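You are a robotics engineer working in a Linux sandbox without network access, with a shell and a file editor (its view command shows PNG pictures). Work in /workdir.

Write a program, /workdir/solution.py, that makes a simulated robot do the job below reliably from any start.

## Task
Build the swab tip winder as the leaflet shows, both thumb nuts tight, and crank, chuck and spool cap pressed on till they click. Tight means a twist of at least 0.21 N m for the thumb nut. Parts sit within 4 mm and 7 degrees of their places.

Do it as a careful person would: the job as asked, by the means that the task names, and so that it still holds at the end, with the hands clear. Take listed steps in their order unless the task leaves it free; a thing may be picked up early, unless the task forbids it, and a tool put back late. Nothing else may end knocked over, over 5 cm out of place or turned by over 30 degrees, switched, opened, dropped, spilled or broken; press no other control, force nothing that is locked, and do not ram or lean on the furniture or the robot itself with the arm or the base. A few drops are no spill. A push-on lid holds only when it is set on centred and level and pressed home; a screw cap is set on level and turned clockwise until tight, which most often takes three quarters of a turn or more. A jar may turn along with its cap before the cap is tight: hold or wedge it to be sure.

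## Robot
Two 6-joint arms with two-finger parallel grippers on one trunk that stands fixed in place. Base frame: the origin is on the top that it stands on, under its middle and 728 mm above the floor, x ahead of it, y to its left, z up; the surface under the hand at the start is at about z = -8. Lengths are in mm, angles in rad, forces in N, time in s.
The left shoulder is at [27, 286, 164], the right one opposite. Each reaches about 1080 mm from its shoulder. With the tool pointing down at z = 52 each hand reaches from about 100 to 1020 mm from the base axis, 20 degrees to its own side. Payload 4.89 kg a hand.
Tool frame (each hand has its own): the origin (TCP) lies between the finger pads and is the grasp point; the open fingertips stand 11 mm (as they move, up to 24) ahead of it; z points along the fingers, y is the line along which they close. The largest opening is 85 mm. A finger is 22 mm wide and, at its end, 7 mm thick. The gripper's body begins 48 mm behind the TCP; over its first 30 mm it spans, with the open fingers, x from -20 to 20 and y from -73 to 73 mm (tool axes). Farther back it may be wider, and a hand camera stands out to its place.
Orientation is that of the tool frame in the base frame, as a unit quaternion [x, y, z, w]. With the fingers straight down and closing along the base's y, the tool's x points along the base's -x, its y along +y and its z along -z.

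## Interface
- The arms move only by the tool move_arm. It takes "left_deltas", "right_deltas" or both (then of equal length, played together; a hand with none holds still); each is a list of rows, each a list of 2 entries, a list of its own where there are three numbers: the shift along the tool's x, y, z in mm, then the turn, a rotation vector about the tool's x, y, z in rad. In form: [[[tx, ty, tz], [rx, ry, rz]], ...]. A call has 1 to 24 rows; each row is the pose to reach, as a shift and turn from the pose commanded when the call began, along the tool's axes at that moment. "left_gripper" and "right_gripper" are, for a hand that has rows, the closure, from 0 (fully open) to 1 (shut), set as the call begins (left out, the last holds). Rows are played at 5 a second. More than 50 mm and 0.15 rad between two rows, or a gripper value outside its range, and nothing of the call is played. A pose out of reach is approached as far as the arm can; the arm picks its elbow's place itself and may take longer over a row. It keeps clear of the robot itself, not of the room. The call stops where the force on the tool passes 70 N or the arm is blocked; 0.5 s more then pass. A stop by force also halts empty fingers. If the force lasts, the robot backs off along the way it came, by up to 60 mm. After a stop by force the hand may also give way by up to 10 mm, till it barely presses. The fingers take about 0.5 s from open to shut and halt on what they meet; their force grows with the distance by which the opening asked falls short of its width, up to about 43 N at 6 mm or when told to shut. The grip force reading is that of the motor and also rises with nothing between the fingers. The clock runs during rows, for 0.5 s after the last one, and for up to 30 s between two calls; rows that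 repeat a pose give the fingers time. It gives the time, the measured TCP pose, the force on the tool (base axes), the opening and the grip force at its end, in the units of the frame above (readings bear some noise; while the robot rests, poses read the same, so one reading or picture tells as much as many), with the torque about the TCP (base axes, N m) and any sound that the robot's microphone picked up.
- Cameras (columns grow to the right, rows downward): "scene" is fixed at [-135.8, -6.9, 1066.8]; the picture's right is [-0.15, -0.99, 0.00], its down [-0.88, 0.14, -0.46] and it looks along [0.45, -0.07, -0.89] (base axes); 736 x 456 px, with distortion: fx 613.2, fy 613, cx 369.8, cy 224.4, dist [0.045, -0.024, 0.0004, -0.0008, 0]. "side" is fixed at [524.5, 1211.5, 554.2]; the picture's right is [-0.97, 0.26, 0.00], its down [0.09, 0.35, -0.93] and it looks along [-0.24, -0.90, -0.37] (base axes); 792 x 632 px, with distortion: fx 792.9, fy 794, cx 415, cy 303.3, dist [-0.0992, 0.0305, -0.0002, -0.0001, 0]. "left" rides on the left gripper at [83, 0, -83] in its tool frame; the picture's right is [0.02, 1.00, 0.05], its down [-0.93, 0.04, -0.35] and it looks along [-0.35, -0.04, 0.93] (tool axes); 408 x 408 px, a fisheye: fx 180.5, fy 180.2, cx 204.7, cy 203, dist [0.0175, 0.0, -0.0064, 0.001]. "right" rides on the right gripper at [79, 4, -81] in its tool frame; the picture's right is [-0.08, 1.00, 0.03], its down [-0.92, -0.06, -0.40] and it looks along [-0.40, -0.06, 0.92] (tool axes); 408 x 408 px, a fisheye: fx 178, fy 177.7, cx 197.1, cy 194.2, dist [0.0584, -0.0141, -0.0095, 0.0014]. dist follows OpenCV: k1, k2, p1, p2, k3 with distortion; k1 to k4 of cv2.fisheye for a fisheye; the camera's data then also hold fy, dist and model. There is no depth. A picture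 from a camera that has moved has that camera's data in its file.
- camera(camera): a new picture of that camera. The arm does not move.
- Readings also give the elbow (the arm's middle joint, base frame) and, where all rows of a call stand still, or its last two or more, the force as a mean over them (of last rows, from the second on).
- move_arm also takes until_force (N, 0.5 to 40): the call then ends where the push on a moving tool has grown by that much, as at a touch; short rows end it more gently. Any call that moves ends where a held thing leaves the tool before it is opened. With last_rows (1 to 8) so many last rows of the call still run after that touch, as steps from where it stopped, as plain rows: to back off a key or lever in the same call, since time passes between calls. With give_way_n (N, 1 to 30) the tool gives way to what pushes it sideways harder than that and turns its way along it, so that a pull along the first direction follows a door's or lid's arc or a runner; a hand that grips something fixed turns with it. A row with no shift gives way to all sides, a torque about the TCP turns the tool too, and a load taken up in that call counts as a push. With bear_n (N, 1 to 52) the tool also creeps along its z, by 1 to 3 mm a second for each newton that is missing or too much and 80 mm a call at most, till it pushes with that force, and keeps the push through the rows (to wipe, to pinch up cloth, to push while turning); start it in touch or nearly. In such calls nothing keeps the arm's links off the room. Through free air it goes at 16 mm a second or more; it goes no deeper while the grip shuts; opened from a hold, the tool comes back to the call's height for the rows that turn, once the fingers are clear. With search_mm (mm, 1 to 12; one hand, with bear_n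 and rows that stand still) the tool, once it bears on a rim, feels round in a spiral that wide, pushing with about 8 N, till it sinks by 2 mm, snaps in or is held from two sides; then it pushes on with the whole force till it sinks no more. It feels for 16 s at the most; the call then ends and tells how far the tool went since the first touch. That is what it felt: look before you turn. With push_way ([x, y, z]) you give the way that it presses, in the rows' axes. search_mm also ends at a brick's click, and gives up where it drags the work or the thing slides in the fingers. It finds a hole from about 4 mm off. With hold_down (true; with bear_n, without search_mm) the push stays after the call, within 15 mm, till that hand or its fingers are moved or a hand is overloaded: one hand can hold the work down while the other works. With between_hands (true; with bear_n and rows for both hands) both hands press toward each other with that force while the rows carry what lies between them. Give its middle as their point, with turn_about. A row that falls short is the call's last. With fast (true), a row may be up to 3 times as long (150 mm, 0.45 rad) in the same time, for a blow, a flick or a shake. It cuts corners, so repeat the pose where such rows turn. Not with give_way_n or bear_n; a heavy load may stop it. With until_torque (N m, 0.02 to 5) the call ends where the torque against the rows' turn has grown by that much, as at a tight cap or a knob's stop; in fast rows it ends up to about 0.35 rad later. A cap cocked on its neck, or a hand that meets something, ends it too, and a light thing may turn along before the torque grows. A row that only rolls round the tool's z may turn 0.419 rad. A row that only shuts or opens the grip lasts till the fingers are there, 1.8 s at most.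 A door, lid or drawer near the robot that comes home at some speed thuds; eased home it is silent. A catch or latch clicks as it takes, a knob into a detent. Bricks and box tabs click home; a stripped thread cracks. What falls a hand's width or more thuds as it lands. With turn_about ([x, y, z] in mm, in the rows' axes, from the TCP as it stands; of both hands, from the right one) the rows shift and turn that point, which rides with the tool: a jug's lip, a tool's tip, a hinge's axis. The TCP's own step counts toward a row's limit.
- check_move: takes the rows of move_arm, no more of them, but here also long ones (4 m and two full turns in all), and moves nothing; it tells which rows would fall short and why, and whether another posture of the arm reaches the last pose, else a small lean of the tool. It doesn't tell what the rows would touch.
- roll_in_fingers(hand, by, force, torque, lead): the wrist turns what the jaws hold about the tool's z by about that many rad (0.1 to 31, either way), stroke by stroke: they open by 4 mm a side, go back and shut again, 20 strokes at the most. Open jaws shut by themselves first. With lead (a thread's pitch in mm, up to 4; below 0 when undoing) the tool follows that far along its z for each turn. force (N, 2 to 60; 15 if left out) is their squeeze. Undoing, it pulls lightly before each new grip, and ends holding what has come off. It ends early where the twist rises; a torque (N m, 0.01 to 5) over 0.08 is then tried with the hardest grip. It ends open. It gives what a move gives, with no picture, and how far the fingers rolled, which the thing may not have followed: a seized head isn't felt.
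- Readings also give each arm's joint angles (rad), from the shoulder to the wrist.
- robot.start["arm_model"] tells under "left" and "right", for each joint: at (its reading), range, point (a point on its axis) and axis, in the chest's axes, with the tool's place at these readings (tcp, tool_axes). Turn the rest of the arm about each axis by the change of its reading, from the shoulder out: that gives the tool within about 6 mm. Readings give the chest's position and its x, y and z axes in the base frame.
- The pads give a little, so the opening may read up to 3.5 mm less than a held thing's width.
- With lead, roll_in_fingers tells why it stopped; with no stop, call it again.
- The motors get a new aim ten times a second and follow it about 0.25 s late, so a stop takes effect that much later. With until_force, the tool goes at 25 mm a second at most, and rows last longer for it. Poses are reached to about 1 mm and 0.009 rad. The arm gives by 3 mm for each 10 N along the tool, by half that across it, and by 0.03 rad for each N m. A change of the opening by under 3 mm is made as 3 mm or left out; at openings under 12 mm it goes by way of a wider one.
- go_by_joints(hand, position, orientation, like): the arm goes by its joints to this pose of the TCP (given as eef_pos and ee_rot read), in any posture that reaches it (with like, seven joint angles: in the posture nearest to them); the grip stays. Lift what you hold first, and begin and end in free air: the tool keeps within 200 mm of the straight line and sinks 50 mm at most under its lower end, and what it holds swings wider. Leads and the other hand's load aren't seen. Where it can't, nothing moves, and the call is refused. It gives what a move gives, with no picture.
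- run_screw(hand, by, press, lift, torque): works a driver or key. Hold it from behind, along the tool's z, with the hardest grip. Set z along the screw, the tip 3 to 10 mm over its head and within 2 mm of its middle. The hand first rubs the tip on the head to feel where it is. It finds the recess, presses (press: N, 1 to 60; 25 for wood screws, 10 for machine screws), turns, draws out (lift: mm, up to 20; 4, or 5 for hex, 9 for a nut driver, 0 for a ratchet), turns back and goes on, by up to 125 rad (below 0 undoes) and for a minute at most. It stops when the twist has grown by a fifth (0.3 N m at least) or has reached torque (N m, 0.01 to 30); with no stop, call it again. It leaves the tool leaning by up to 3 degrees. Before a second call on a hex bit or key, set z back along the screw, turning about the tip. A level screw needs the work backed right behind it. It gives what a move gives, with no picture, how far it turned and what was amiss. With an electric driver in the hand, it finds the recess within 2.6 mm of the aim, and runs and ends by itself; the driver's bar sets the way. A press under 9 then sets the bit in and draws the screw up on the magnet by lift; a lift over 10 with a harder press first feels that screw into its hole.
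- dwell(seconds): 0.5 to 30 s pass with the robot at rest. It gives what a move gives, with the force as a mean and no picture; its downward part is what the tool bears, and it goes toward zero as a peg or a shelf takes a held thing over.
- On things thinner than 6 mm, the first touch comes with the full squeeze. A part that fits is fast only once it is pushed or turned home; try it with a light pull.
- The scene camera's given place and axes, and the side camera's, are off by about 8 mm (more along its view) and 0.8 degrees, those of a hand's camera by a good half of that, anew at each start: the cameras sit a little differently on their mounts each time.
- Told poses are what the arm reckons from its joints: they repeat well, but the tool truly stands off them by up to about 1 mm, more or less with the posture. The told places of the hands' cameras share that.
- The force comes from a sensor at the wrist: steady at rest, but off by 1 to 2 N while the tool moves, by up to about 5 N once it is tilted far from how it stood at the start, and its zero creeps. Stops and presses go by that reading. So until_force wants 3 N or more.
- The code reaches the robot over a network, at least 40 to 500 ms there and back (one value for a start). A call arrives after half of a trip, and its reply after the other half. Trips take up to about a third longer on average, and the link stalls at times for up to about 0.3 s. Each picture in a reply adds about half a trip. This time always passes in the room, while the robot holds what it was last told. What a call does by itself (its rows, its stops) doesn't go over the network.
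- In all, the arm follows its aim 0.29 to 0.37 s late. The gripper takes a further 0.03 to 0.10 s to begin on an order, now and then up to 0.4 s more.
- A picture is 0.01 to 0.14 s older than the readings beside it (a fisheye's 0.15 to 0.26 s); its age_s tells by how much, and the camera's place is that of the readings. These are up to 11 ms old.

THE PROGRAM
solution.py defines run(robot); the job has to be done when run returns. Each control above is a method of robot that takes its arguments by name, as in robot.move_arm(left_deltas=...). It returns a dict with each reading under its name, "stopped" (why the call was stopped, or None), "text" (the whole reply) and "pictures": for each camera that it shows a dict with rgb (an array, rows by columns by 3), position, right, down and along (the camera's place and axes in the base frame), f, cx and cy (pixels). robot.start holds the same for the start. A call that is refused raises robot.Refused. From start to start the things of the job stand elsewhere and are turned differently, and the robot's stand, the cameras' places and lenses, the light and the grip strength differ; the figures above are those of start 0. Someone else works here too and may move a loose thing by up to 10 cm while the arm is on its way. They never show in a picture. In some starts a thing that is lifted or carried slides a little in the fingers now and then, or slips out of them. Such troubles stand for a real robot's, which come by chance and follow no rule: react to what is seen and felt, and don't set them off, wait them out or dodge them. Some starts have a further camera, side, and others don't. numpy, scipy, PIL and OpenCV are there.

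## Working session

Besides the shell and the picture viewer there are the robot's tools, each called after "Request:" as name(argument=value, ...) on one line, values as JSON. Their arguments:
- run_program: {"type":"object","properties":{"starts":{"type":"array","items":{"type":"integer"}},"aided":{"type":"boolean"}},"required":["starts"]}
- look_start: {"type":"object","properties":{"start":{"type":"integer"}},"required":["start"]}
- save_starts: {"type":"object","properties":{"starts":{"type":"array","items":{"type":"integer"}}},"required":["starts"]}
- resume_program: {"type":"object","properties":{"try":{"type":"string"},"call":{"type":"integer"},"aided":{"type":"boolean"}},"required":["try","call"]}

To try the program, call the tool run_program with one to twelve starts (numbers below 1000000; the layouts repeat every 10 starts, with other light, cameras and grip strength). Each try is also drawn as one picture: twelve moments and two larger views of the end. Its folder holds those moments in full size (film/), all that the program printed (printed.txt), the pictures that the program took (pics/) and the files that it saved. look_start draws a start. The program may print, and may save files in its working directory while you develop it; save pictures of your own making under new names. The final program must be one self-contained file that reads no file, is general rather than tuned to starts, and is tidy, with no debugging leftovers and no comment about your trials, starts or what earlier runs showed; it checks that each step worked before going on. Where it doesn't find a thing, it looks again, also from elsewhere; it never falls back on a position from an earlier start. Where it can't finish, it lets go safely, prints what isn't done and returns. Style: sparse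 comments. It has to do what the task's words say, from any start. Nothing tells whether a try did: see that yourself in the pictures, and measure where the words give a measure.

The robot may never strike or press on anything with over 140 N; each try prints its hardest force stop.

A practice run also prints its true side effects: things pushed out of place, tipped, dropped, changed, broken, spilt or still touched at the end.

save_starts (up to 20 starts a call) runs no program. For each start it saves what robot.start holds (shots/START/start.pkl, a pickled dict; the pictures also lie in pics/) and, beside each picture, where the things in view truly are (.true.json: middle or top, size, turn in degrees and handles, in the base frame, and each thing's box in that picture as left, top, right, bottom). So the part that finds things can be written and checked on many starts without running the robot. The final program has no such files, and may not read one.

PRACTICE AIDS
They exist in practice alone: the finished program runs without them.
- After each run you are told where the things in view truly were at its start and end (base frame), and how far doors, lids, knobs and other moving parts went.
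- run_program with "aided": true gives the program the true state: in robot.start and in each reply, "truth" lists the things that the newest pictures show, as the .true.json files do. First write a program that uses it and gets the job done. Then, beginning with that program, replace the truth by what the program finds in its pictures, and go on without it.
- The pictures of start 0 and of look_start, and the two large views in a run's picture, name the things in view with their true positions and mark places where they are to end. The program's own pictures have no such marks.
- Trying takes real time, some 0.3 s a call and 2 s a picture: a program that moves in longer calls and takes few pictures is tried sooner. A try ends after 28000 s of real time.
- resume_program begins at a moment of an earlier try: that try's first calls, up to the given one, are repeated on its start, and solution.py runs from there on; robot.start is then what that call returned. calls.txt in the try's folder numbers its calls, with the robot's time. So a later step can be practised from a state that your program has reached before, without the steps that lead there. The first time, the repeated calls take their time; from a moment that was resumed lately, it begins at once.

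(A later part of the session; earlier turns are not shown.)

```bash
cd /workdir/dev; cat src/e_rig.py src/h_plan.py
```

```text
# ---------------------------------------------------------------- keeping clear

def beads(a, b, radius, count):
    centres = np.moveaxis(np.linspace(a, b, count), 0, -2)
    return np.concatenate([centres, np.full(centres.shape[:-1] + (1,), radius)], -1)


def arm_balls(hand, Q, width=85.0):
    """Balls (x, y, z, radius) round the upper arm, forearm, wrist and hand, with the robot's own margins."""
    side, elbow, wrist, out, x, z, tcp = chain(Q)
    y, tip = np.cross(z, x), tcp + (tip_reach(width) - 6) * z
    knuckle, finger = (min(57, 40 + width / 4)) * y, (width / 2 + 5) * y
    groups = [[beads(ARM_ROOT + 70 * side, ARM_ROOT + 146 * side, 79, 3),
               beads(ARM_ROOT + 138 * side, elbow + 138 * side, 56, 10),
               beads(elbow + 27 * side, elbow + 147 * side, 85, 3)],
              [beads(elbow + 7 * side, wrist + 7 * side, 48, 9)],
              [beads(wrist - 15 * side, wrist + 127 * side, 53, 4),
               beads(wrist + 134 * side, wrist + 134 * side + 111 * out, 47, 4)],
              [beads(tcp - 262 * z, tcp - 110 * z, 46, 6),
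               beads(tcp - 100 * z + 60 * x, tcp - 94 * z + 87 * x, 18, 2),
               beads(tcp - 100 * z - 27 * x, tcp - 81 * z - 25 * x, 33, 2),
               beads(tcp - 52 * z - knuckle, tcp - 52 * z + knuckle, 25, 5),
               beads(tip - finger, tip + finger, 10, 2)]]
    return [np.concatenate(g, 1) * np.append(MIRROR[hand], 1) for g in groups]


TRUNK = np.concatenate([beads((60, y, 23), (60, y, 23), 102, 1) for y in (-420, 420)]
                       + [beads((60, y, 64), (60, y, 195), 74, 5) for y in (-420, 420)]
                       + [beads((56, y, 98), (-20, y, 98), 17, 5) for y in (-10, 10)]
                       + [beads((0, 0, 0), (0, 0, 35), 54, 2), beads((48, 0, 85), (-110, 0, 85), 20, 8),
                          beads((-20, 0, 100), (-160, 0, 750), 34, 26), beads((-110, -40, 860), (-110, 40, 860), 90, 2)])


def ball_gap(moving, fixed):
    gaps = cdist(moving[..., :3].reshape(-1, 3), fixed[:, :3]) - fixed[:, 3]
    return (gaps.min(1).reshape(moving.shape[:2]) - moving[..., 3]).min(1)


@lru_cache(maxsize=None)
def hand_points(width):
    """Points all over the fingers, the camera and the box opposite to it, in the tool frame."""
    blocks = hand_blocks(width)
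    boxes = [np.array(list(itertools.product(*sides)), float)
             for sides in (((64, 104), (-22, 22), (-112, -74)), ((-58, -30), (-24, 24), (-120, -76)))]
    points = np.concatenate([wire(b, 9 if k < 2 else 4) for k, b in enumerate(blocks + boxes)])
    return np.unique(points.round(1), axis=0)


class Relief:
    """Height map of whatever stands on the table."""
    LOW, CELL, SIZE = np.array([-250.0, -800]), 2.0, (520, 800)

    def __init__(self, heights):
        self.heights, self.grown = heights, {}

    @classmethod
    def cells(cls, points):
        index = np.clip(((points[..., :2] - cls.LOW) / cls.CELL).round().astype(int), 0, np.subtract(cls.SIZE, 1))
        return index[..., 0], index[..., 1]

    @classmethod
    def grid(cls, z=0.0):
        x, y = np.indices(cls.SIZE) * cls.CELL + cls.LOW[:, None, None]
        return np.stack([x, y, z + 0 * x], -1)

    def plus(self, clouds):
        heights = np.full(self.SIZE, -99, np.float32)
        for points in clouds:
            np.maximum.at(heights, self.cells(points), points[:, 2].astype(np.float32))
        return Relief(np.maximum(self.heights, cv2.morphologyEx(heights, cv2.MORPH_CLOSE, np.ones((3, 3)))))

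    def at(self, points, margin=0):
        """The greatest height within the margin round each point; with a negative margin, the least."""
        if margin not in self.grown:
            disc = cv2.getStructuringElement(cv2.MORPH_ELLIPSE if margin < 20 else cv2.MORPH_RECT, (2 * int(abs(margin) / self.CELL) + 1,) * 2)
            self.grown[margin] = (cv2.dilate if margin > 0 else cv2.erode)(self.heights, disc)
        return self.grown[margin][self.cells(np.asarray(points))]

    def gap(self, points, margin=0):
        return (points[..., 2] - self.at(points, margin)).min(-1)


# ---------------------------------------------------------------- the robot

ROWS = 22


class Rig:
    """Readings, pictures and collision-free moves."""

    def __init__(self, robot):
        self.robot, self.now = robot, dict(robot.start)
        self.mounts = {h: Mount(inv(self.tool(h)) @ camera_frame(robot.camera(camera=h)["pictures"][h])) for h in HANDS}
        self.bench, self.snaps = None, 0
        self.random = np.random.default_rng(0)

    def tool(self, hand):
        return pose(self.now[hand + "_eef_pos"], Rotation.from_quat(self.now[hand + "_ee_rot"]).as_rotvec())

    def joints(self, hand):
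        return np.delete(self.now[hand + "_joint angles"], 2)

    def width(self, hand):
        return float(np.clip(self.now[hand + "_grip_width"], 0, 85))

    def force(self, hand):
        return np.array(self.now[hand + "_force"])

    def call(self, name, **arguments):
        try:
            reply = getattr(self.robot, name)(**arguments)
        except self.robot.Refused as refusal:
            raise Failed(f"{name} was refused: {refusal}") from refusal
        self.now.update(reply)
        self.snaps += bool(re.search("heard.*(snap|click)", reply["text"]))
        return reply

    def look(self, hand):
        picture = self.call("camera", camera=hand)["pictures"][hand]
        self.mounts[hand].note(inv(self.tool(hand)) @ camera_frame(picture))
        view = View(picture, hand, self.mounts[hand], self.width(hand))
        balls = [TRUNK, self.balls(OTHER[hand]), arm_balls(hand, self.joints(hand))[0][0]]
        for *centre, radius in np.concatenate(balls):
            sight = centre - view.eye
            if angle(sight, view.frame[:3, 2]) < 1.15 + np.arctan2(radius, norm(sight)):
                size = np.tan(np.arcsin(min(0.9, 0.88 * radius / norm(sight)))) * norm(sight)
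                view.cover(apply(frame(centre, (0.3, 0.5, 0.8), sight), ring(size, 0, 16)[0]))
        return view

    def balls(self, hand, q=None):
        return np.concatenate(arm_balls(hand, self.joints(hand) if q is None else q), 1)[0]

    @staticmethod
    def rows(start, poses):
        return [[D[:3, 3].tolist(), rotvec(D).tolist()] for D in inv(start) @ np.array(poses)]

    def reachable(self, hand, poses):
        return "fall short" not in self.call("check_move", **{hand + "_deltas": self.rows(self.tool(hand), poses)})["text"]

    def play(self, hand, poses, width=None, **options):
        start = self.tool(hand)
        if width is not None:
            options[hand + "_gripper"] = float(np.clip(1 - width / 85, 0, 1))
        for k in range(0, len(poses), ROWS):
            reply = self.call("move_arm", **{hand + "_deltas": self.rows(start, poses[k:k + ROWS])}, **options)
            start = poses[k:k + ROWS][-1]
            if reply["stopped"] or norm(self.tool(hand)[:3, 3] - start[:3, 3]) > 25:
                break
        return reply

    def line(self, hand, goal, step=45.0, hold=1, **options):
        return self.play(hand, between(self.tool(hand), goal, step) + [goal] * hold, **options)

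    def grip(self, hand, width):
        return self.play(hand, [self.tool(hand)] * 2, width=width)

    def room_gap(self, balls):
        """Distance from the walls, the shelves and the leaflet's corner behind the board."""
        if self.bench is None:
            return np.full(balls.shape[:-1], np.inf)
        x, y, z = np.moveaxis(apply(inv(self.bench), balls[..., :3]), -1, 0)
        leaflet = np.maximum(0.9 * (205 - y) + 0.42 * z, np.maximum(130 - x, z - 250))
        clutter = np.maximum(225 - y, z - 110)
        shelves = np.maximum(200 - y, 640 - z)
        return np.minimum.reduce([628 - x, 440 - y, leaflet, clutter, shelves, 700 - balls[..., 1], balls[..., 0] + 330]) \
            - 0.85 * balls[..., 3]

    def arm_gap(self, hand, Q, other=None, width=85.0):
        """Least clearance of the arm from the robot and the room, for rows of joint angles."""
        upper, fore, wrist, tool = arm_balls(hand, Q, width)
        whole = np.concatenate([upper, fore, wrist, tool], 1)
        own, outer = np.concatenate([upper, fore[:, :-1]], 1)[:, :, None], tool[:, None, 1:]
        gaps = [self.room_gap(whole).min(1), ball_gap(whole[:, 6:], TRUNK),
                (norm(own[..., :3] - outer[..., :3]) - own[..., 3] - outer[..., 3]).min((1, 2)),
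                (wrist[..., 2] - 130).min(1)]
        if other is not None:
            gaps.append(ball_gap(whole, other))
        return np.min(gaps, 0)

    def route(self, hand, start, goal, cargo, relief, tries):
        """Joint angles along a clear way between two sets of them, or None; detours grow as two random trees."""
        other, width = self.balls(OTHER[hand]) + (0, 0, 0, 12), self.width(hand)
        spare = self.arm_gap(hand, [start, goal], other, width) - 1

        def clear(a, b):
            Q = np.linspace(a, b, 2 + int(np.abs(b - a).max() / 0.04))
            poses = tool_pose(hand, Q)
            needed = np.minimum(np.clip(spare.min(), 3, 10), (spare + 25 * cdist(Q, [start, goal])).min(1))
            return (poses[:, 2, 2].max() < -0.2 and np.all(self.arm_gap(hand, Q, other, width) >= needed)
                    and relief.gap(apply(poses, cargo), 16).min() > 10)

        if clear(start, goal):
            return [start, goal]
        trees = [[start]], [[goal]]
        for k in range(tries):
            via = (start + goal) / 2 + self.random.normal(size=6) * (0.2 + 0.9 * k / tries) * [1, 0.7, 1, 0.3, 0.3, 0.8]
            via[3] += (via - (start + goal) / 2)[1:3].sum()
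            way = min(trees[k % 2], key=lambda w: norm(w[-1] - via))
            via = np.clip(way[-1] + (via - way[-1]) * min(1, 0.6 / norm(via - way[-1])), JOINT_LOW + 0.05, JOINT_HIGH - 0.05)
            if clear(way[-1], via):
                trees[k % 2].append(way + [via])
                rest = min(trees[1 - k % 2], key=lambda w: norm(w[-1] - via))
                if clear(via, rest[-1]):
                    way, short = (way + [via] + rest[::-1])[::1 - 2 * (k % 2)], [start]
                    while len(way) > 1:
                        way = way[next(n for n in range(len(way) - 1, 0, -1) if n == 1 or clear(way[0], way[n])):]
                        short.append(way[0])
                    return short
        return None

    def ways(self, hand, goal, relief, cargo, floors):
        """Rows of tool poses that lead up, across and down to the goal, with the cargo clear of everything."""
        other = self.balls(OTHER[hand])
        for floor, tries in [(floor, 0) for floor in floors] + [(80, 150), (0, 600), (0, 600)]:
            start = self.tool(hand)
            ends = [raised(T, max(0, 14 - relief.gap(apply(T, cargo), 16), floor - apply(T, cargo)[:, 2].min())) for T in (start, goal)]
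            up, down = between(start, ends[0]), between(ends[1], goal)
            Q = joints_for(hand, [start, *up, ends[1], *down], 0.09)
            if np.isnan(Q).any():
                continue
            rising, sinking = np.split(self.arm_gap(hand, Q, other, self.width(hand)), [1 + len(up)])
            free = rising.min() > min(0, rising[0]) - 2 - tries / 60 and sinking.min() > 0
            way = free and self.route(hand, Q[len(up)], Q[1 + len(up)], cargo, relief, tries)
            if way:
                rows = up + ends[:1] if ends[0][2, 3] > start[2, 3] + 1 else []
                for a, b in zip(way, way[1:]):
                    rows += thin(tool_pose(hand, np.linspace(a, b, 2 + int(np.abs(b - a).max() / 0.01)))) + [tool_pose(hand, b)]
                yield rows + (ends[1:] + down + [goal] if ends[1][2, 3] > goal[2, 3] + 1 else [])

    def rise(self, hand, relief, load=()):
        """Goes straight up till the hand can open wide and its load is clear."""
        cargo = np.concatenate([hand_points(round(self.width(hand))), hand_points(85), np.reshape(load, (-1, 3))])
        lack = 10 - relief.gap(apply(self.tool(hand), cargo), 16)
        if lack > 2:
            self.line(hand, raised(self.tool(hand), lack), 25, hold=0)

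    def travel(self, hand, goal, relief, load=(), width=None):
        widths = {round(self.width(hand)), round(self.width(hand) if width is None else width)}
        cargo = sparse(np.concatenate([hand_points(w) for w in widths] + [np.reshape(load, (-1, 3))]), 9)
        if max(widths) > min(widths) + 2:
            self.rise(hand, relief)
        floors = (30, 55, 80, 105, 135, 170) if len(load) else (80, 105, 55, 135, 30, 170)
        for rows in self.ways(hand, goal, relief, cargo, floors):
            while rows and self.reachable(hand, rows[:ROWS]):
                if self.play(hand, rows[:ROWS], width=width)["stopped"]:
                    raise Failed(f"the {hand} hand was stopped on its way")
                rows = rows[ROWS:]
            if not rows and norm(self.tool(hand)[:3, 3] - goal[:3, 3]) < 7:
                return
        raise Failed(f"no clear way for the {hand} hand")


def sparse(points, cell):
    """One point of each cell, the foremost along z."""
    points = points[np.argsort(-points[:, 2])]
    return points[np.unique((points / cell).round(), axis=0, return_index=True)[1]]


def thin(poses):
    """Keeps as few poses of a dense path as the rows of a move allow."""
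    kept = [poses[0]]
    for T, following in zip(poses[1:], poses[2:]):
        if norm((following - kept[-1])[:3, 3]) > 46 or np.sum((following * kept[-1])[:3, :3]) < 1 + 2 * np.cos(0.135):
            kept.append(T)
    return kept[1:] + [poses[-1]]


# ---------------------------------------------------------------- planning grips

FAR = 1e3
SLANTS = np.radians([10, 20, 28, 35, 41, 48, 55, 62, 75, 90, 105, 118, 125, 132, 145, 160])
STAGES = [(x, 125, BOARD_HIGH[2]) for x in (-30, 40, -100, 110, -170, 180)]
PLAY = 6


class Grip:
    """A way to hold a part: the tool's pose in the part's frame, and the angle between their axes."""

    def __init__(self, tool, width, slant, cost):
        self.tool, self.width, self.slant, self.cost = tool, width, slant, cost


def fouls(points, width):
    """Whether points of the held part, in the tool frame, are in the way of the fingers or the palm."""
    x, y, z = np.abs(points[:, 0]), np.abs(points[:, 1]) - width / 2, points[:, 2] - tip_reach(width)
    return np.any((x < 13) & (y > 1) & (y < 14 - z / 6) & (z < 1.5) | (x < 40) & (z < -41) & ((y > 1) | (z < -60)))


def side_grips(band, spin, rank):
    half, low, high, x = band
    line, reach = np.linspace((x, 0, low), (x, 0, high), 41), tip_reach(2 * half)
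    for slant in (0, PI, *SLANTS, *-SLANTS):
        corner = (half - 1.8 - 11 * abs(np.cos(slant))) / max(abs(np.sin(slant)), 0.01)
        for depth in {min(corner, 8), 6 * abs(np.sin(slant))} if slant % PI else {0}:
            for tip in np.arange(low - 20, high + 20, max(2, (high - low) / 9) if slant else 1):
                tool = downward((x, 0, tip), spin, slant) @ pose((0, 0, depth - reach))
                across, _, along = apply(inv(tool), line).T
                cover = np.mean((np.abs(across) < 11) & (along < reach) & (along > reach - 37)) * max(1, (high - low) / 20)
                if cover > 0.28:
                    yield Grip(tool, 2 * half, abs(slant), 0.3 * rank + abs(1 - cover) + 0.01 * abs(tip - (low + high) / 2))


def end_grips(solid, scale, spin):
    length, centre = scale * np.ptp(solid.z), scale * (solid.at + (solid.z[0] + solid.z[-1]) / 2 * EZ)
    face = scale * min(solid.r[solid.z == z].max() for z in solid.z[[0, -1]])
    for side, shift, depth in itertools.product((-1, 1), (-8, -4, 0, 4, 8), {min(max(-4, 6 - face), 2.5), 2.5, 6}):
        tool = frame(centre, level(spin + side * PI / 2), -level(spin)) @ pose((shift, 0, depth - tip_reach(length)))
        yield Grip(tool, length, PI / 2, 1.5 - 0.08 * depth + 0.05 * abs(shift))


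@lru_cache(maxsize=None)
def grips(kind, scale, spin):
    found = [g for rank, band in enumerate(kind.bands) for g in side_grips(scale * np.array(band), spin, rank)]
    found += [g for solid in kind.shape.solids if isinstance(solid, Lathe)
              for turn in ([0] if kind.is_round else (-0.6, -0.3, 0, 0.3, 0.6)) for g in end_grips(solid, scale, spin + turn)]
    return [g for g in found if not fouls(apply(inv(g.tool), scale * kind.shape.hull), g.width)]


def symmetries(kind, scale, flips=True):
    spins = [pose(turn=(0, 0, a)) for a in (np.arange(24) * PI / 12 if kind.is_round else [0])]
    flip = turned(np.eye(4), (PI, 0, 0), (0, 0, scale * kind.shape.middle[2]))
    return np.array(spins + [S @ flip for S in spins if kind.ends_alike and flips])


@lru_cache(maxsize=None)
def hand_outline(width):
    points = np.concatenate([hand_points(width), hand_points(min(85, width + PLAY))])
    low = points[:, 2] > -8
    return sparse(points[low], 2), sparse(points[~low], 9)


def in_batches(measure, poses):
    return np.concatenate([measure(batch) for batch in np.array_split(poses, 1 + len(poses) // 200)])


def strain(bench, hand, tools):
    """The cost of taking each tool pose and rising from it; it grows where the arm is cramped or has failed before."""
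    room = in_batches(lambda T: np.min([bench.elbow_room(hand, raised(T, dz), 50.0) for dz in (0, 40, 80)], 0), tools)
    costs = 0.9 * (1 - room / 60) ** 2 + 0.1 * np.maximum(0, 14 - room) + 1e-4 * norm(tools[:, :3, 3] - ARM_ROOT * MIRROR[hand])
    for snagged, snag in bench.snags:
        alike = norm((tools - snag)[:, :3, :3]).max(1) < 0.3
        costs += (norm((tools - snag)[:, :3, 3]) < 25) * (0.7 * alike + 0.4 * (snagged == hand))
    return np.where(room > 4, costs, FAR)


class Station:
    """For each hand and grip, the best tool pose at one of these like poses of a part, and its cost."""

    def __init__(self, bench, every, stances, relief, steepest=PI, extra=0.0):
        self.costs, self.tools = np.full((2, len(every)), FAR), np.zeros((2, len(every), 4, 4))
        tools = stances @ np.array([g.tool for g in every])[:, None]
        slants, widths = np.array([(g.slant, round(g.width)) for g in every]).T
        usable = (tools[..., 2, 2] < -0.45) & (np.abs(tools[..., 2, 1]) < 0.55) & (slants <= steepest)[:, None]
        costs = (extra + 0.5 * (1 + tools[..., 2, 2]) + np.abs(tools[..., 2, 1]))[usable]
        owners, tools = np.nonzero(usable)[0], tools[usable]
        for width in set(widths[owners]):
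            (tips, body), these = hand_outline(width), np.flatnonzero(widths[owners] == width)
            for points, margin, least, plenty, price in ((tips, 2, 1, 3, 0.1), (body, 6, 4, 14, 0.03), (tips, 8, -FAR, 1, 0.1)):
                gap = in_batches(lambda T: relief.gap(apply(T, points), margin), tools[these])
                costs[these] += np.where(gap > least, np.clip(price * (plenty - gap), 0, 0.3), FAR)
                these = these[gap > least]
        owners, tools, costs = (values[costs < FAR] for values in (owners, tools, costs))
        for h, hand in enumerate(HANDS):
            total = costs + strain(bench, hand, tools)
            order = np.argsort(-total)
            self.costs[h, owners[order]], self.tools[h, owners[order]] = total[order], tools[order]


class Move:
    """One pick and place: to the seat if final, else to a spot where the part can be gripped better."""

    def __init__(self, hand, grip, pick, place, final):
        self.hand, self.grip, self.pick, self.place, self.final = hand, grip, pick, place, final


def free_spots(bench, relief):
    spots = apply(scaled(bench.rig.bench, bench.scale), STAGES)
    return sorted(spots, key=lambda p: -sum(relief.gap(p[None], margin) > -3 for margin in (24, 36, 50)))


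def stopovers(bench, part, relief, spots):
    """Poses in which the part could be put down at these spots, none much further from upright than it is."""
    for spot, rest in itertools.product(spots, part.kind.rests):
        for yaw in np.arange(1 if part.kind.is_round and abs(rest[2]) > 0.99 else 8) * PI / 4:
            T = resting(part.kind, bench.scale, rest, yaw + heading(bench.plate[:3, 0]), spot)
            if rest[2] > min(part.pose[2, 2], 0.9) - 0.45 and relief.gap(apply(T, bench.scale * part.kind.shape.hull), 6) > -3:
                yield T


def plan(bench, part, seat, steepest, direct=True):
    """The first move of the cheapest chain of moves that brings the part to its seat, or None."""
    kind, scale, relief, up = part.kind, bench.scale, bench.relief(part), part.pose[2, :3]
    spins = {0} if kind.is_round else {*np.arange(4) * PI / 4, *(round(heading(u) % PI, 2) for u in kind.rests + [up])}
    every = [g for spin in spins for turn in (0, PI)[:2 - kind.is_round] for g in grips(kind, scale, spin + turn)]
    alike, spots = symmetries(kind, scale), free_spots(bench, relief)
    # Shutting jaws swing a small lying part into line.
    skews = np.array([0, -0.35, 0.35] if kind.shape.size < 20 and abs(up[2]) < 0.3 else [0])
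    here = part.pose @ pose(turn=heading(up) * kind.is_round * EZ)
    here = np.concatenate([turned(here, skew * EZ, bench.middle(part)) @ alike for skew in skews])
    for slant, stages, budget in ((0, [], 2.2), (steepest, [], 3.1), (PI, spots[:1], FAR), (PI, spots[1:3], FAR)):
        choice = [g for g in every if g.slant <= slant]
        stations = [Station(bench, choice, here, relief, extra=np.repeat(3 * np.abs(skews), len(alike))),
                    Station(bench, choice, seat @ symmetries(kind, scale, False), relief, steepest)]
        stations[1].costs += [2.0 * g.slant + FAR * (g.tool[0, 3] > 30) for g in choice]
        stations += [Station(bench, choice, T @ alike, relief) for T in stopovers(bench, part, relief, stages)]
        costs = (np.array([s.costs for s in stations]) + [g.cost / 2 for g in choice]).reshape(len(stations), -1)
        hops = 1.2 + np.array([(costs + row).min(1) for row in costs])
        hops[0, 1] += 0 if direct else FAR
        remaining = np.where(np.arange(len(stations)) == 1, 0, FAR)
        for _ in range(3):
            remaining = np.minimum(remaining, (hops + remaining).min(1))
        to = 1 + np.argmin((hops[0] + remaining)[1:])
        if hops[0, to] + remaining[to] < budget:
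            h, g = divmod(np.argmin(costs[0] + costs[to]), len(choice))
            return Move(HANDS[h], choice[g], stations[0].tools[h, g], stations[to].tools[h, g], to == 1)
    return None
```

```bash
cd /workdir/dev; cat src/f_bench.py
```

```text
# ---------------------------------------------------------------- the bench

PARKS = [np.array([q0, q1, q2, q1 + q2, PI / 2, 0.0]) for q0, q1, q2 in
         ((0.1, -0.2, 1.5), (-0.15, -0.45, 1.7), (0.1, -0.3, 0.95), (-0.5, -0.4, 1.7), (0.7, -0.2, 0.55), (1.3, -0.08, 0.35),
          (-0.6, -0.2, 0.45), (1.9, -0.05, 0.3), (-1.2, -0.25, 0.4), (2.4, -0.05, 0.35))]

# Ways to look at a point: distance, elevation, lean of the tool.
CLOSE = ((135, 0.85, 0.6), (150, 1.15, 0.3), (170, 1.3, 0), (190, 1.75, -0.4), (215, 0.85, 0.4))
HIGH = ((225, PI / 2, -0.2), (240, 1.25, 0), (270, 1.0, 0.2))
ROUND = ((-2.3, 200, 1.45, 0), (-1.5, 215, 1.75, -0.3), (-0.9, 165, 1.05, 0.55), (0, 150, 1.3, 0.55),
         (0, 190, 1.5, 0), (0.9, 165, 1.05, 0.55), (1.5, 190, 1.45, 0), (2.3, 200, 1.2, 0.25))
SURVEY = np.array([(0, 140), (140, 110), (270, 110), (400, 110), (400, -90), (270, -90), (140, -110), (0, -130),
                   (-140, -110), (-270, -90), (-400, -90), (-400, 110), (-270, 110), (-140, 110)])


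def from_arm_root(points):
    return np.stack([points[..., 0], -np.abs(points[..., 1])], -1) - ARM_ROOT[:2]


def on_feet(points):
    return np.abs(from_arm_root(points)).max(-1) < 95


class Part:
    def __init__(self, kind, pose):
        self.kind, self.pose, self.last_seen = kind, pose, pose[:3, 3]
        self.seated = self.caught = self.doubtful = False


class Bench:
    """What is known of the plate, the board and the parts."""

    def __init__(self, rig):
        self.rig, self.scale = rig, 1.0
        self.parks, self.parts, self.phantoms, self.snags = {}, [], [], []
        self.ground = Relief(np.full(Relief.SIZE, 85, np.float32))

    def spot_plate(self, view):
        """Finds the green plate in one picture; gives pose, scale and the share of its edges found."""
        grid = Relief.grid(22.0)
        pixels = view.project(grid)
        r, g, b = np.moveaxis(2 * np.log(sample(view.image, pixels) + 1), -1, 0)
        seen = sample(view.free, pixels) > 0.5
        green = g - 0.9 * r - 0.1 * b
        outlines = []
        for lead in (0.08, 0.13, 0.2, 0.3, 0.42):
            mask = ndimage.binary_opening(seen & (green > np.median(green[seen]) + lead), iterations=3)
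            outlines += cv2.findContours(mask.astype(np.uint8), cv2.RETR_EXTERNAL, cv2.CHAIN_APPROX_NONE)[0]
        best = None, 1.0, 0.0
        for outline in outlines:
            centre, size, turn = cv2.minAreaRect(grid[outline[:, 0, 1], outline[:, 0, 0], :2].astype(np.float32))
            if 180 < max(size) < 290 and 90 < min(size) < 175:
                for flip in (0, PI):
                    T = pose((*centre, 22), (0, 0, np.radians(turn) + (size[1] > size[0]) * PI / 2 + flip))
                    found = fit_edges([view], PLATE, T, max(size) / 243, (9, 9, 0, 0, 0, 0.1, 0.06))
                    best = max(best, found, key=lambda f: f[2])
        return best

    def find_plate(self):
        rig = self.rig
        for hand in HANDS:
            rig.line(hand, raised(rig.tool(hand), max(0, 340 - rig.tool(hand)[2, 3])), hold=0)
            rig.line(hand, downward(MIRROR[hand] * (340, -270, 340), 0))
        for hand, x, y in (("left", 320, 60), ("right", 320, -60), ("left", 380, 130), ("right", 380, -130), ("left", 250, 0)):
            home = rig.tool(hand)
            rig.line(hand, downward((x, y, 220), 0), hold=2)
            T, self.scale, share = self.spot_plate(rig.look(hand))
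            if share > 0.5:
                rig.bench = T
                self.parks = {h: [q for q in PARKS if rig.arm_gap(h, q)[0] > 3] for h in HANDS}
                return
            rig.line(hand, home)
        raise Failed("the winder's base was not found")

    def elbow_room(self, hand, poses, width=85.0):
        """The arm's clearance at each pose with the other arm at its best parking place; below 0 where out of reach."""
        Q = joints_for(hand, poses)
        room = np.full(len(Q), -1.0)
        todo = np.flatnonzero(~np.isnan(Q[:, 0]))
        alone = room.copy()
        if len(todo):
            limits = 200 * np.minimum(Q[todo] - JOINT_LOW, JOINT_HIGH - Q[todo]).min(1)
            alone[todo] = np.minimum(self.rig.arm_gap(hand, Q[todo], None, width), limits)
        for k, park in enumerate(self.parks[OTHER[hand]]):
            cap = 60 if k == 0 else 40 - 2 * k
            todo = todo[room[todo] < np.minimum(alone[todo], cap)]
            if len(todo):
                gaps = ball_gap(np.concatenate(arm_balls(hand, Q[todo], width), 1), self.rig.balls(OTHER[hand], park))
                room[todo] = np.maximum(room[todo], np.minimum(np.minimum(gaps, alone[todo]), cap))
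        return room

    def make_way(self, hand, poses):
        """Parks the other arm so that this one can take all the poses and rise from them."""
        rig, other = self.rig, OTHER[hand]
        Q = joints_for(hand, np.concatenate([raised(np.array(poses), dz) for dz in (0, 40, 80, 120)]))
        Q, now = np.vstack([Q[~np.isnan(Q[:, 0])], rig.joints(hand)]), rig.joints(other)
        balls = np.concatenate(arm_balls(hand, Q), 1)
        for park in sorted(self.parks[other], key=lambda q: 4 * np.abs(q - now).max() - min(60, ball_gap(balls, rig.balls(other, q)).min())):
            with contextlib.suppress(Failed):
                if np.abs(park - rig.joints(other)).max() > 0.05:
                    rig.travel(other, tool_pose(other, park), self.relief())
                return

    def aim(self, hand, target, distance, yaw, elevation, lean):
        """Tool pose that has the camera look along yaw at the target."""
        eye = target + distance * (np.sin(elevation) * EZ - np.cos(elevation) * level(yaw))
        return downward(eye, yaw, lean) @ pose(-self.rig.mounts[hand].told[:3, 3])

    def circle_plate(self, hand):
        middle, views = self.rig.bench[:3, 3], []
        outward = heading(middle - ARM_ROOT * MIRROR[hand])
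        for turn, distance, elevation, lean in ROUND:
            T = self.aim(hand, middle, distance, outward - turn * MIRROR[hand][1], elevation, lean)
            T = raised(T, max(0, 15 - self.ground.gap(apply(T, hand_points(85)))))
            if self.elbow_room(hand, [T])[0] > 8:
                views += self.shoot(hand, T, self.ground)
        if len(views) < 3:
            raise Failed(f"the {hand} hand could not get round the base")
        return views

    def calibrate(self):
        """Measures the plate, the kit's scale and the hand cameras' true places together; gives the pictures."""
        rig, plates = self.rig, []
        rounds = [self.circle_plate(hand) for hand in HANDS]
        fits = [fit_edges(views, PLATE, rig.bench, self.scale, (9, 9, 12, 0, 0, 0.1, 0.06), (12, 9, 6, 4, 3, 2, 1.5), views[0].mount)
                for views in rounds]
        self.scale = np.mean([scale for _, scale, _ in fits])
        for views, (T, _, _) in zip(rounds, fits):
            T, _, share = fit_edges(views, PLATE, T, self.scale, (9, 9, 12, 0.01, 0.01, 0.1), (2, 1.5, 1.5), views[0].mount)
            if share < 0.45:
                raise Failed("the cameras could not be calibrated on the base")
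            plates.append(T)
        mean = np.mean(plates, 0)
        rig.bench = self.plate = frame(mean[:3, 3], mean[:3, 0], EZ)
        self.lay_ground()
        for views in rounds:
            self.learn_tints(views)
        return rounds[0] + rounds[1]

    def track_plate(self, views):
        """Follows the plate, which lies loose, and what sits on it; tells whether it was seen."""
        views = [view.without(self.speckle(self.parts)[0]) for view in views]
        for leeway in (0.25, 3):
            T, _, share = fit_edges(views, PLATE, self.plate, self.scale, (leeway, leeway, 0, 0, 0, leeway / 90), (5.5, 3.5, 2.5, 1.5))
            if share > 0.4:
                self.move_plate(T)
                return True
        return False

    def regain_plate(self):
        views = self.overlook(self.plate[:3, 3] + ring(50, 0, 3)[0])
        T, _, share = max(map(self.spot_plate, views), key=lambda found: found[2], default=(None, 1, 0))
        if share > 0.25:
            along = T[:3, 0] * np.sign(T[:3, 0] @ self.plate[:3, 0])
            self.move_plate(frame((*T[:2, 3], self.plate[2, 3]), along, EZ))
            self.track_plate(views)

    def move_plate(self, T):
        for part in self.parts:
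            if part.seated:
                part.pose = T @ inv(self.plate) @ part.pose
        self.plate = T
        self.lay_ground()

    def seat(self, step):
        return self.plate @ pose(self.scale * step.place, step.yaw * EZ)

    def learn_tints(self, views):
        grid = Relief.grid(self.ground.heights)[::3, ::3].reshape(-1, 3)
        grid = grid[self.in_reach(grid)]
        tints = []
        for height in (self.board, self.table):
            points = grid[np.abs(grid[:, 2] - height) < 1]
            pixels = [view.project(points[norm(points - view.eye) < 400]) for view in views]
            seen = np.concatenate([sample(v.image, p)[sample(v.free, p) > 0.99] for v, p in zip(views, pixels)])
            unclipped = chroma(seen[seen.max(1) <= np.quantile(seen.max(1), 0.6)])
            tints.append(complex(np.median(unclipped.real), np.median(unclipped.imag)))
        mount, corners = views[0].mount, np.where([(0, 0, 1), (1, 0, 1), (1, 1, 1), (0, 1, 1)], BOARD_HIGH - (6, 6, 0), BOARD_LOW + 6)
        mount.board, mount.table = tints
        mount.rim = apply(scaled(self.rig.bench, self.scale), np.linspace(corners, np.roll(corners, -1, 0), 40, axis=1).reshape(-1, 3))

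    def in_reach(self, points):
        """Whether points lie on the stretch of table where parts are looked for."""
        x, y, _ = np.moveaxis(apply(inv(self.rig.bench), points), -1, 0)
        robot = (norm(points[..., :2]) < 66) | (norm(from_arm_root(points)) < 92)
        return (np.abs(x) < 560) & (y > -300) & (y < np.where(x > 110, 210, 260)) & ~robot

    def lay_ground(self):
        M = scaled(self.rig.bench, self.scale)
        grid = Relief.grid(M[2, 3])
        local = apply(inv(M), grid)[..., :2]
        self.table, self.board = M[2, 3] + self.scale * BOARD_LOW[2], M[2, 3] + self.scale * BOARD_HIGH[2]
        heights = np.where(np.all((local > BOARD_LOW[:2]) & (local < BOARD_HIGH[:2]), -1), self.board, self.table)
        heights = np.where(on_feet(grid), np.maximum(heights, 0), heights)
        plate = scaled(self.plate, self.scale)
        self.floor = Relief(heights.astype(np.float32)).plus([apply(plate, PLATE.hull)])
        for x, y, radius in HOLES:
            self.floor.heights[norm(grid - apply(plate, (x, y, 0))) < radius - 2] -= 11 * self.scale
        self.ground = self.floor.plus([apply(plate, POSTS.hull), apply(M, HOLDERS.hull)])

    def cloud(self, part):
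        return apply(scaled(part.pose, self.scale), part.kind.shape.hull)

    def middle(self, part):
        return apply(part.pose, self.scale * part.kind.shape.middle)

    def speckle(self, parts):
        """Points all over these parts, and their colours."""
        return (np.concatenate([np.zeros((0, 3))] + [apply(p.pose, self.scale * p.kind.shape.points) for p in parts]),
                np.concatenate([np.zeros(0, str)] + [p.kind.shape.colours for p in parts]))

    def relief(self, without=None):
        return self.ground.plus([self.cloud(p) for p in self.parts if p is not without])

    def stances(self, hand, target, styles, relief):
        """Tool poses from which the camera can look at the target, the lines of sight and the arm's clearance."""
        poses = np.array([self.aim(hand, target, distance, yaw, elevation, lean)
                          for distance, elevation, lean in styles for yaw in np.arange(20) * PI / 10])
        poses[:, 2, 3] += np.maximum(0, 15 - relief.gap(apply(poses, hand_points(85)), 16))
        room = self.elbow_room(hand, poses)
        sights = apply(poses, self.rig.mounts[hand].told[None, :3, 3])[:, 0] - target
        fine = (room > 8) & (ball_gap(beads(target + 0.2 * sights, target + sights, 8, 8), TRUNK) > 0)
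        return poses[fine], sights[fine], room[fine]

    def handiest(self, target, styles=CLOSE):
        return max(HANDS, key=lambda hand: min(self.stances(hand, target, styles, self.ground)[2].sum() / len(styles), 400)
                   - 0.1 * norm(target - ARM_ROOT * MIRROR[hand]))

    def shoot(self, hand, T, relief):
        """A list with the picture from that pose, empty if the hand cannot get there."""
        try:
            self.make_way(hand, [T])
            self.rig.travel(hand, T, relief, width=85)
        except Failed:
            return []
        return [self.rig.look(hand)]

    def overlook(self, targets):
        """Pictures from high over each target, whatever may stand there."""
        rig, views = self.rig, []
        roof = Relief(np.maximum(self.relief().heights, np.float32(self.board + 85)))
        hands = [self.handiest(target, HIGH[:2]) for target in targets]
        for hand, target in sorted(zip(hands, targets), key=lambda pair: pair[0] != hands[0]):
            poses, sights, room = self.stances(hand, target, HIGH, roof)
            effort = np.abs(joints_for(hand, poses) - rig.joints(hand)).max(1)
            for k in np.argsort(0.5 * effort + norm(sights) / 20 - room / 60)[:1]:
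                views += self.shoot(hand, poses[k], roof)
        return views

    def close_ups(self, hand, target, count, taken=(EZ,)):
        """Pictures of the target from directions as far apart, and from those taken, as the arm allows."""
        relief, taken, chosen = self.relief(), list(taken), []
        poses, sights, room = self.stances(hand, target, CLOSE, relief)
        blocked = relief.gap(target + unit(sights)[:, None] * np.arange(40, 120, 4)[:, None], 6) < 0
        for _ in range(min(count, len(poses))):
            k = np.argmax(np.minimum(cdist(unit(sights), unit(taken)).min(1), 0.9) - norm(sights) / 250 + room / 300 - blocked / 2)
            chosen.append(poses[k])
            taken.append(sights[k])
        chosen.sort(key=lambda T: np.abs(joints_for(hand, T) - self.rig.joints(hand)).max())
        return [view for T in chosen for view in self.shoot(hand, T, relief)]

    def survey(self, scatter=0.0):
        spots = np.column_stack([SURVEY + scatter * self.rig.random.normal(size=SURVEY.shape), np.full(len(SURVEY), BOARD_HIGH[2])])
        return self.overlook(apply(self.rig.bench, spots))
```

```bash
cd /workdir/dev; cat src/g_find.py
```

```text
# ---------------------------------------------------------------- finding parts

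DOT = 1.5
RACKS = {BRIDGE: (-340, 45, -7), POST: (335, 45, 17)}


def resting(kind, scale, up, yaw, point):
    """Pose of a part that lies with this direction up and its middle over the point of a level surface."""
    T = pose(turn=(0, 0, yaw)) @ inv(frame((0, 0, 0), np.cross(EY, up) + 1e-6 * EX, up))
    middle, foot = apply(T, scale * kind.shape.middle), apply(T, scale * kind.shape.hull)[:, 2].min()
    return pose(np.asarray(point) - (middle[0], middle[1], foot)) @ T


@lru_cache(maxsize=None)
def attitudes(kind):
    """Rotations in which a loose part is likely to be met."""
    found = []
    propped = tilts(28, 58) if kind.is_round else [unit((x, side, z)) for side in (-1, 1) for x, z in ((0.3, 0.35), (-0.6, -0.3))]
    for up in kind.rests + (propped if kind.tones else []):
        sweep = 2 * PI * kind.shape.size * (abs(up[0]) if kind.is_round else 1)
        yaws = 2 * PI * spread(1 + int(sweep / (8 if kind.tones else 5)))
        yaws = yaws[yaws < PI] if kind.ends_alike and (abs(up[2]) < 0.01 or not kind.is_round) else yaws
        found += [resting(kind, 1, up, yaw, (0, 0, 0))[:3, :3] for yaw in yaws]
    return found


@lru_cache(maxsize=2000)
def aspect(shape, direction):
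    """What shows of a shape from one side: edge points, tangents, weights; coloured points, their tones, weights."""
    eye = shape.middle + 220 * unit(direction)
    points, tangents, trust = shape.edges(eye)
    area = shape.areas * dot(shape.normals, unit(eye - shape.points))
    faces = np.flatnonzero((area > 0) & np.isin(shape.colours, TONES))
    shuffle = np.random.default_rng(0).permutation
    area *= max(1, len(faces) / 140) / (0.8 * shape.size)
    faces, lines = shuffle(faces)[:140], shuffle(len(points))[:110]
    faces = faces[~shape.hidden(shape.points[faces], eye)]
    return (points[lines], tangents[lines], trust[lines] * len(points) / len(lines),
            shape.points[faces], np.array([TONES.index(c) for c in shape.colours[faces]], int), area[faces])


def seen_from(shape, R, sight):
    return aspect(shape, tuple((7 * unit(sight @ R)).round()))


class Patch:
    """A picture redrawn on the level plane through a spot, as layers of colour and edge direction."""

    def __init__(self, view, spot, half):
        self.eye, self.spot, self.half = view.eye, spot, int(half / DOT)
        ticks = DOT * np.arange(-self.half, self.half + 1)
        pixels = view.project(spot + ticks[:, None, None] * EX + ticks[:, None] * EY)
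        down, across = np.gradient(blur(sample(view.image, pixels), 0.8), axis=(0, 1))
        edges = ((down + 1j * across) ** 2).sum(2)
        edges *= np.clip((np.sqrt(np.abs(edges)) - 1.5) / 7, 0, 1) / (np.abs(edges) + 1e-6)
        layers = np.dstack([sample(view.tones, pixels) / np.float32(100) - 1, edges.real, edges.imag])
        self.layers = np.ascontiguousarray(np.moveaxis(layers, 2, 0) * (sample(view.free, pixels) > 0.99))

    def flatten(self, points):
        rays = points - self.eye
        return (rays[..., :2] * ((self.spot[2] - self.eye[2]) / rays[..., 2:]) + (self.eye - self.spot)[:2]) / DOT

    def match(self, shape, R, scale, middles):
        """How well the turned shape agrees with the picture with its middle at each point of a grid."""
        centre = (middles[0, 0, 0] + middles[-1, -1, -1]) / 2
        lines, tangents, trust, faces, tones, areas = seen_from(shape, R, self.eye - centre)
        lines, ahead, faces = (self.flatten(centre + scale * (p - shape.middle) @ R.T) for p in (lines, lines + 0.3 * tangents, faces))
        normals = -trust * np.exp(2j * heading(ahead - lines))
        shifts = self.flatten(middles) - self.flatten(centre)
        span = min(int(np.abs(shifts).max()) + 1, self.half - 1)
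        windows = np.lib.stride_tricks.sliding_window_view(self.layers, (2 * span + 1,) * 2, (1, 2))
        rows, columns = np.clip(np.concatenate([faces, lines, lines]).round().astype(int) + self.half - span, 0, windows.shape[1] - 1).T
        layers = np.concatenate([tones, np.repeat([-2, -1], len(lines))])
        weights = np.concatenate([areas, normals.real, normals.imag]).astype(np.float32)
        return sample(np.einsum("n,nij->ij", weights, windows[layers, rows, columns]), shifts[..., ::-1] + span) - 0.2 * trust.sum()


def appraise(views, kind, T, scale):
    """The sum of the evidence for a part at this pose, and how surely it is there, from 0 to 1."""
    middle, own = apply(T, scale * kind.shape.middle), [TONES.index(tone) for tone in kind.tones]
    edges, colours, spill, shown = np.array([[0, 0], [1.5, 1.5]]), np.zeros((len(TONES), 2)), np.array([0, 1.0]), 0.0
    for view in views:
        points, tangents, trust = kind.shape.edges(apply(inv(scaled(T, scale)), view.eye))
        offset, weight, free = match_edges(view, apply(T, scale * points), tangents @ T[:3, :3].T, 2)[2:]
        lengthwise = np.abs(tangents[:, 0 if kind is BRIDGE else 2]) > 0.999
        edges += trust * [weight * np.exp(-offset ** 2), free] @ np.column_stack([lengthwise, ~lengthwise])
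        shown = max(shown, free.mean())
        if own:
            faces, tones, areas = seen_from(kind.shape, T[:3, :3], view.eye - middle)[3:]
            pixels = view.project(apply(T, scale * faces))
            areas = areas * (sample(view.free, pixels) > 0.99)
            np.add.at(colours, tones, np.column_stack([areas * sample(view.tones, pixels)[np.arange(len(tones)), tones] / 200, areas]))
            pixels = view.project(apply(frame(middle, (0.3, 0.5, 0), view.eye - middle), ring(kind.shape.size + 3, 0, 24)[0]))
            spill += sample(view.tones, pixels)[:, own[0]] / 200 @ sample(view.free, pixels), sample(view.free, pixels).sum()
    sure, edges = (0.9 if kind is BRIDGE else 1.1) * np.sqrt(np.prod(edges[0] / edges[1])), edges.sum(1)
    if own:
        shares = colours[own, 0] / (colours[own, 1] + 0.1)
        sure = np.sqrt(1.1 * edges[0] / edges[1]) * np.average(shares, weights=np.sqrt(colours[own, 1] + 1e-6)) * max(0, 1 - 1.3 * spill[0] / spill[1])
    return edges @ (1.5, -0.35) + colours.sum(0) @ (2, -1), sure * min(1, shown / 0.6)


def best_views(views, spot, count):
    """The pictures that show the spot closest and from the most different sides."""
    around, chosen = spot + ring(10, 0, 8)[0], []
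    sights = np.array([v.eye - spot for v in views]).reshape(-1, 3)
    worth = [sample(v.free, v.project(around)).mean() for v in views] * unit(sights)[:, 2] * (200 / norm(sights)) ** 1.5
    worth[worth < 0.12] = 0
    while len(chosen) < count and worth.any():
        k = worth.argmax()
        chosen.append(views[k])
        worth *= np.minimum(1, 0.3 + 1.5 * norm(unit(sights) - unit(sights[k])))
        worth[k] = 0
    return chosen


def settled(kind, T, scale):
    """The nearest pose in which the part could rest on a level surface."""
    up = T[2, :3]
    rests = np.array(kind.rests + [-r for r in kind.rests if kind.ends_alike])
    if kind.is_round:
        rests = np.abs(rests[:, :1]) * level(heading(up)) + rests * EZ
    rest = T[:3, :3] @ rests[np.argmax(rests @ up)]
    return turned(T, unit(np.cross(rest, EZ)) * angle(rest, EZ), apply(T, scale * kind.shape.middle))


class Scene:
    """The pictures of one spot, with the other parts blanked out, in which a part of one kind is sought."""

    def __init__(self, bench, views, kind, spot, part=None):
        self.bench, self.kind, self.spot, self.scale, self.relief = bench, kind, spot, bench.scale, bench.relief(part)
        others = [p for p in bench.parts if p is not part and norm(p.pose[:3, 3] - spot) < kind.shape.size + 170]
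        points, colours = bench.speckle(others)
        alike = np.isin(colours, kind.tones) if kind.tones else points[:, 2] > spot[2] if kind is BRIDGE else np.isin(colours, ("steel", "white"))
        self.views = best_views([v.without(points[alike | (norm(points - v.eye) < norm(spot - v.eye)) & (kind is not BRIDGE)])
                                 for v in best_views(views, spot, 7)], spot, 5)

    def fit(self, T, at_rest):
        """Fits a pose to the edges, either as resting on the level or as propped up; gives pose, evidence and sureness."""
        kind, scale, floor = self.kind, self.scale, self.bench.floor
        T = settled(kind, T, scale) if at_rest else T
        cloud = apply(T, scale * kind.shape.hull)
        even, drop = self.relief.at(cloud, 4).max() < floor.at(cloud, -4).min() + 1.5, floor.gap(cloud, -4)
        if at_rest:
            T, slack = raised(T, -drop * (abs(drop) < 7)), (3, 3, 0.7 if even else 2, 0, 0, 0.15)
        else:
            slack = (3, 3, 3, 0.2, 0.2, 0.2)
        T = fit_edges(self.views, kind.shape, T, scale, slack, (4, 3, 2, 1.5))[0]
        cloud = apply(T, scale * kind.shape.hull)
        astray = max(0, -floor.gap(cloud, -4) - 1.5) + max(0, self.relief.gap(cloud, 4) - 1.5)
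        odds = np.exp(-astray / 20) * (1 if at_rest else 0.7 if even else 0.88) * (1 if kind.ends_alike else 1 + 0.03 * T[2, 2])
        evidence, sure = appraise(self.views, kind, T, scale)
        return T, evidence * odds, sure * np.exp(-astray / 20)

    def refit(self, *poses):
        return max((self.fit(T, at_rest) for T in poses for at_rest in (True, False)), key=lambda found: found[1])

    def search(self, leeway, *guesses):
        """The best fit among all the ways the part may lie with its middle that near the spot."""
        kind, shape, spot, scale = self.kind, self.kind.shape, self.spot, self.scale
        if not self.views:
            return pose(spot), 0.0, 0.0
        patches = [Patch(view, spot, 1.5 * shape.size + leeway + 30) for view in self.views[:4]]
        ticks = np.arange(-leeway, leeway + 1, 2.0)
        plane = spot * (1, 1, 0) + ticks[:, None, None] * EX + ticks[:, None] * EY
        low, high = self.bench.floor.at(plane, -16).min(), self.relief.at(plane, 80 if kind is BRIDGE else 16).max()
        feet = np.arange(np.clip(spot[2] - shape.size - 12, low, high), np.clip(spot[2] + 8, low, high) + 2, 3.0)

        def attempt(R):
            middles = plane + (feet - scale * ((shape.creases[:, 0] - shape.middle) @ R[2]).min())[:, None, None, None] * EZ
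            scores = sum(patch.match(shape, R, scale, middles) for patch in patches)
            T = np.eye(4)
            T[:3] = np.column_stack([R, middles.reshape(-1, 3)[scores.argmax()] - scale * R @ shape.middle])
            return T, scores.max()

        tried, leaders = sorted(map(attempt, attitudes(kind)), key=lambda found: -found[1]), []
        for T, score in tried:
            if len(leaders) < 4 and all(norm((T - L)[:3, 2 * kind.is_round:3].T).max() > 0.6 and score > 0.6 * tried[0][1] for L in leaders):
                for spin in np.geomspace(6, 1.5, 12 if leaders else 36) / shape.size:
                    nudge = pose(turn=spin * self.bench.rig.random.normal(size=3))[:3, :3]
                    T, score = max((T, score), attempt(nudge @ T[:3, :3]), key=lambda found: found[1])
                leaders.append(T)
        if kind is BRIDGE:
            leaders = [self.refit(*leaders)[0] @ pose(turn=(0, 0, a)) for a in (0, PI)]
        return self.refit(*leaders, next(T for T, _ in tried if T[2, 2] > 0.99), *guesses)


def colour_spots(bench, views):
    """For each tone, the places where the pictures agree on a blob of it, the strongest first."""
    plane = Relief.grid()[::2, ::2]
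    inside, heights = bench.in_reach(plane), bench.table + np.arange(10, 95, 12)
    ceiling, blobs = bench.ground.plus([bench.cloud(p) for p in bench.parts if p.seated]).at(plane, 20) + 38, []
    for z in heights:
        total, weights = np.zeros(inside.shape + (len(TONES),), np.float32), np.full(inside.shape + (1,), 0.05, np.float32)
        for view in views:
            near = inside & (norm((plane - view.eye)[..., :2]) < 1.25 * (view.eye[2] - z))
            if near.any():
                points = plane[near] + z * EZ
                pixels = view.project(points)
                weight = (sample(view.free, pixels) * (200 / norm(points - view.eye)) ** 3)[:, None]
                total[near] += weight * sample(view.tones, pixels) / 200
                weights[near] += weight
        agreement = (total / weights) ** 2
        agreement[on_feet(plane), TONES.index("black")] = 0
        blobs.append((blur(agreement, 1.4) - blur(agreement, 6)) * (z < ceiling)[..., None])
    spots = {}
    for tone, volume in zip(TONES, np.moveaxis(np.array(blobs), 3, 0)):
        flat = volume.max(0)
        rows, columns = np.nonzero((flat == ndimage.maximum_filter(flat, 9)) & (flat > 0.03))
        found = plane[rows, columns] + heights[volume.argmax(0)[rows, columns], None] * EZ
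        spots[tone] = found[np.argsort(-flat[rows, columns])]
    return spots


def look_alike(*kinds):
    hues = [HUES[tone][0] for kind in kinds for tone in kind.tones if tone in HUES]
    return len(hues) == 2 and (np.ptp(hues) < 0.6 or all("black" in kind.tones for kind in kinds))


def hunt(bench, views, kind, spots, near, rivals, extent):
    """Looks for one more part of this kind at the blobs of its colours; a colourless one in its rack and all round a point."""
    rack = apply(bench.rig.bench, bench.scale * np.array(RACKS.get(kind, -99 * EZ)))
    if kind.tones:
        points, colours = bench.speckle(bench.parts)
        lists = [[s for s in spots[tone] if norm((points[colours == tone] - s) * (1, 1, 0.3)).min(initial=99) > 7][:8] for tone in kind.tones]
        places, leeway = [s for group in itertools.zip_longest(*lists) for s in group if s is not None], 30 if kind is RED else 24
    else:
        steps = 56.0 * np.array(sorted(itertools.product(range(-18, 19), range(-18, 19), [0]), key=norm))
        places, leeway = near + steps[norm(steps) < extent], 32
        places[:, 2] = bench.floor.at(places) + 10
        places = [rack, *places[bench.in_reach(places)]]
    best = None, 0.0
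    for spot in places:
        T, evidence, sure = Scene(bench, views, kind, spot).search(leeway)
        middle = apply(T, bench.scale * kind.shape.middle)
        sure += 0.12 * (norm(middle - rack) < 6) - 0.1 * sum(k is kind and norm(middle - p) < 30 for k, p in bench.phantoms)
        if (sure > max(best[1], 0.33) and bench.in_reach(middle)
                and all(Scene(bench, views, k, middle).search(max(10, k.shape.size - 8))[1] < evidence for k in rivals)):
            best = T, sure
        if best[1] > (0.57 if kind.tones else 0.48):
            break
    return best


class Stock:
    """Keeps track of where the loose parts are."""
    ORDER = [SPOOL, CUP, IDLER, RED, BLUE, CRANK, CAP, NUT, CHUCK, BRIDGE, POST, SLEEVE]

    def __init__(self, bench):
        self.bench = bench
        self.lost = [Part(step.kind, bench.plate @ pose(bench.scale * np.array(RACKS.get(step.kind, EZ)))) for step in STEPS]

    def take(self, views, extent=210):
        """Looks for all the parts whose places are not known."""
        bench, spots = self.bench, colour_spots(self.bench, views)
        for part in sorted(self.lost, key=lambda p: self.ORDER.index(p.kind)):
            rivals = {p.kind for p in self.lost if look_alike(p.kind, part.kind)} - {part.kind}
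            T, sure = hunt(bench, views, part.kind, spots, part.last_seen, rivals, extent)
            if T is not None:
                part.pose = T
                part.last_seen = bench.middle(part) if sure > 0.55 else part.last_seen
                self.lost.remove(part)
                bench.parts.append(part)

    def lose(self, part):
        self.bench.parts.remove(part)
        self.lost.append(part)

    def dismiss(self, part):
        self.bench.phantoms.append((part.kind, self.bench.middle(part)))
        self.lose(part)

    def inspect(self, part):
        """Fits the part to new close-ups and gives these, or none if it is not there."""
        bench, spot, views = self.bench, self.bench.middle(part), []
        hand = bench.handiest(spot)
        for hand in (hand, hand, OTHER[hand]):
            views += bench.close_ups(hand, spot, 2, [view.eye - spot for view in views] or [EZ])
            T, _, sure = Scene(bench, views, part.kind, spot, part).search(14, part.pose)
            if len(views) > 2 or len(views) == 2 and (sure < 0.15 or sure > 0.5 and min(T[2, 2], part.pose[2, 2]) > 0.999):
                break
        if sure < 0.36:
            self.dismiss(part)
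            return []
        part.pose, part.doubtful = T, sure < 0.48
        if not part.doubtful:
            part.last_seen = bench.middle(part)
        return views

    def check_round(self, part, views):
        """Follows the part's neighbours if the pictures show that they have been moved."""
        bench = self.bench
        for other in [p for p in bench.parts if not p.seated and 0 < norm(bench.middle(p) - bench.middle(part)) < 170]:
            spot = bench.middle(other)
            clear = [v for v in Scene(bench, views, other.kind, spot, other).views if sample(v.free, v.project(bench.cloud(other))).mean() > 0.8]
            if clear and appraise(clear, other.kind, other.pose, bench.scale)[1] < 0.12:
                other.last_seen = spot
                self.lose(other)
                self.take(views + bench.overlook(spot + ring(70, 0, 3)[0]))

    def locate(self, kind, near):
        """The loose part of this kind nearest to a point, freshly measured."""
        bench = self.bench
        for effort in range(7):
            gone = [p for p in self.lost if p.kind is kind]
            if gone and effort < 2:
                self.take(bench.overlook(gone[0].last_seen + ring(70, 0, 4)[0]))
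            if any(p in self.lost for p in gone):
                self.take(bench.survey(35), 210 if effort < 3 else 1000)
            loose = [p for p in bench.parts if p.kind is kind and not p.seated]
            part = min(loose, key=lambda p: norm(bench.middle(p) - near), default=None)
            views = part and self.inspect(part)
            if views:
                self.check_round(part, views)
                return part
        raise Failed(f"the {kind.name} was not found")
```

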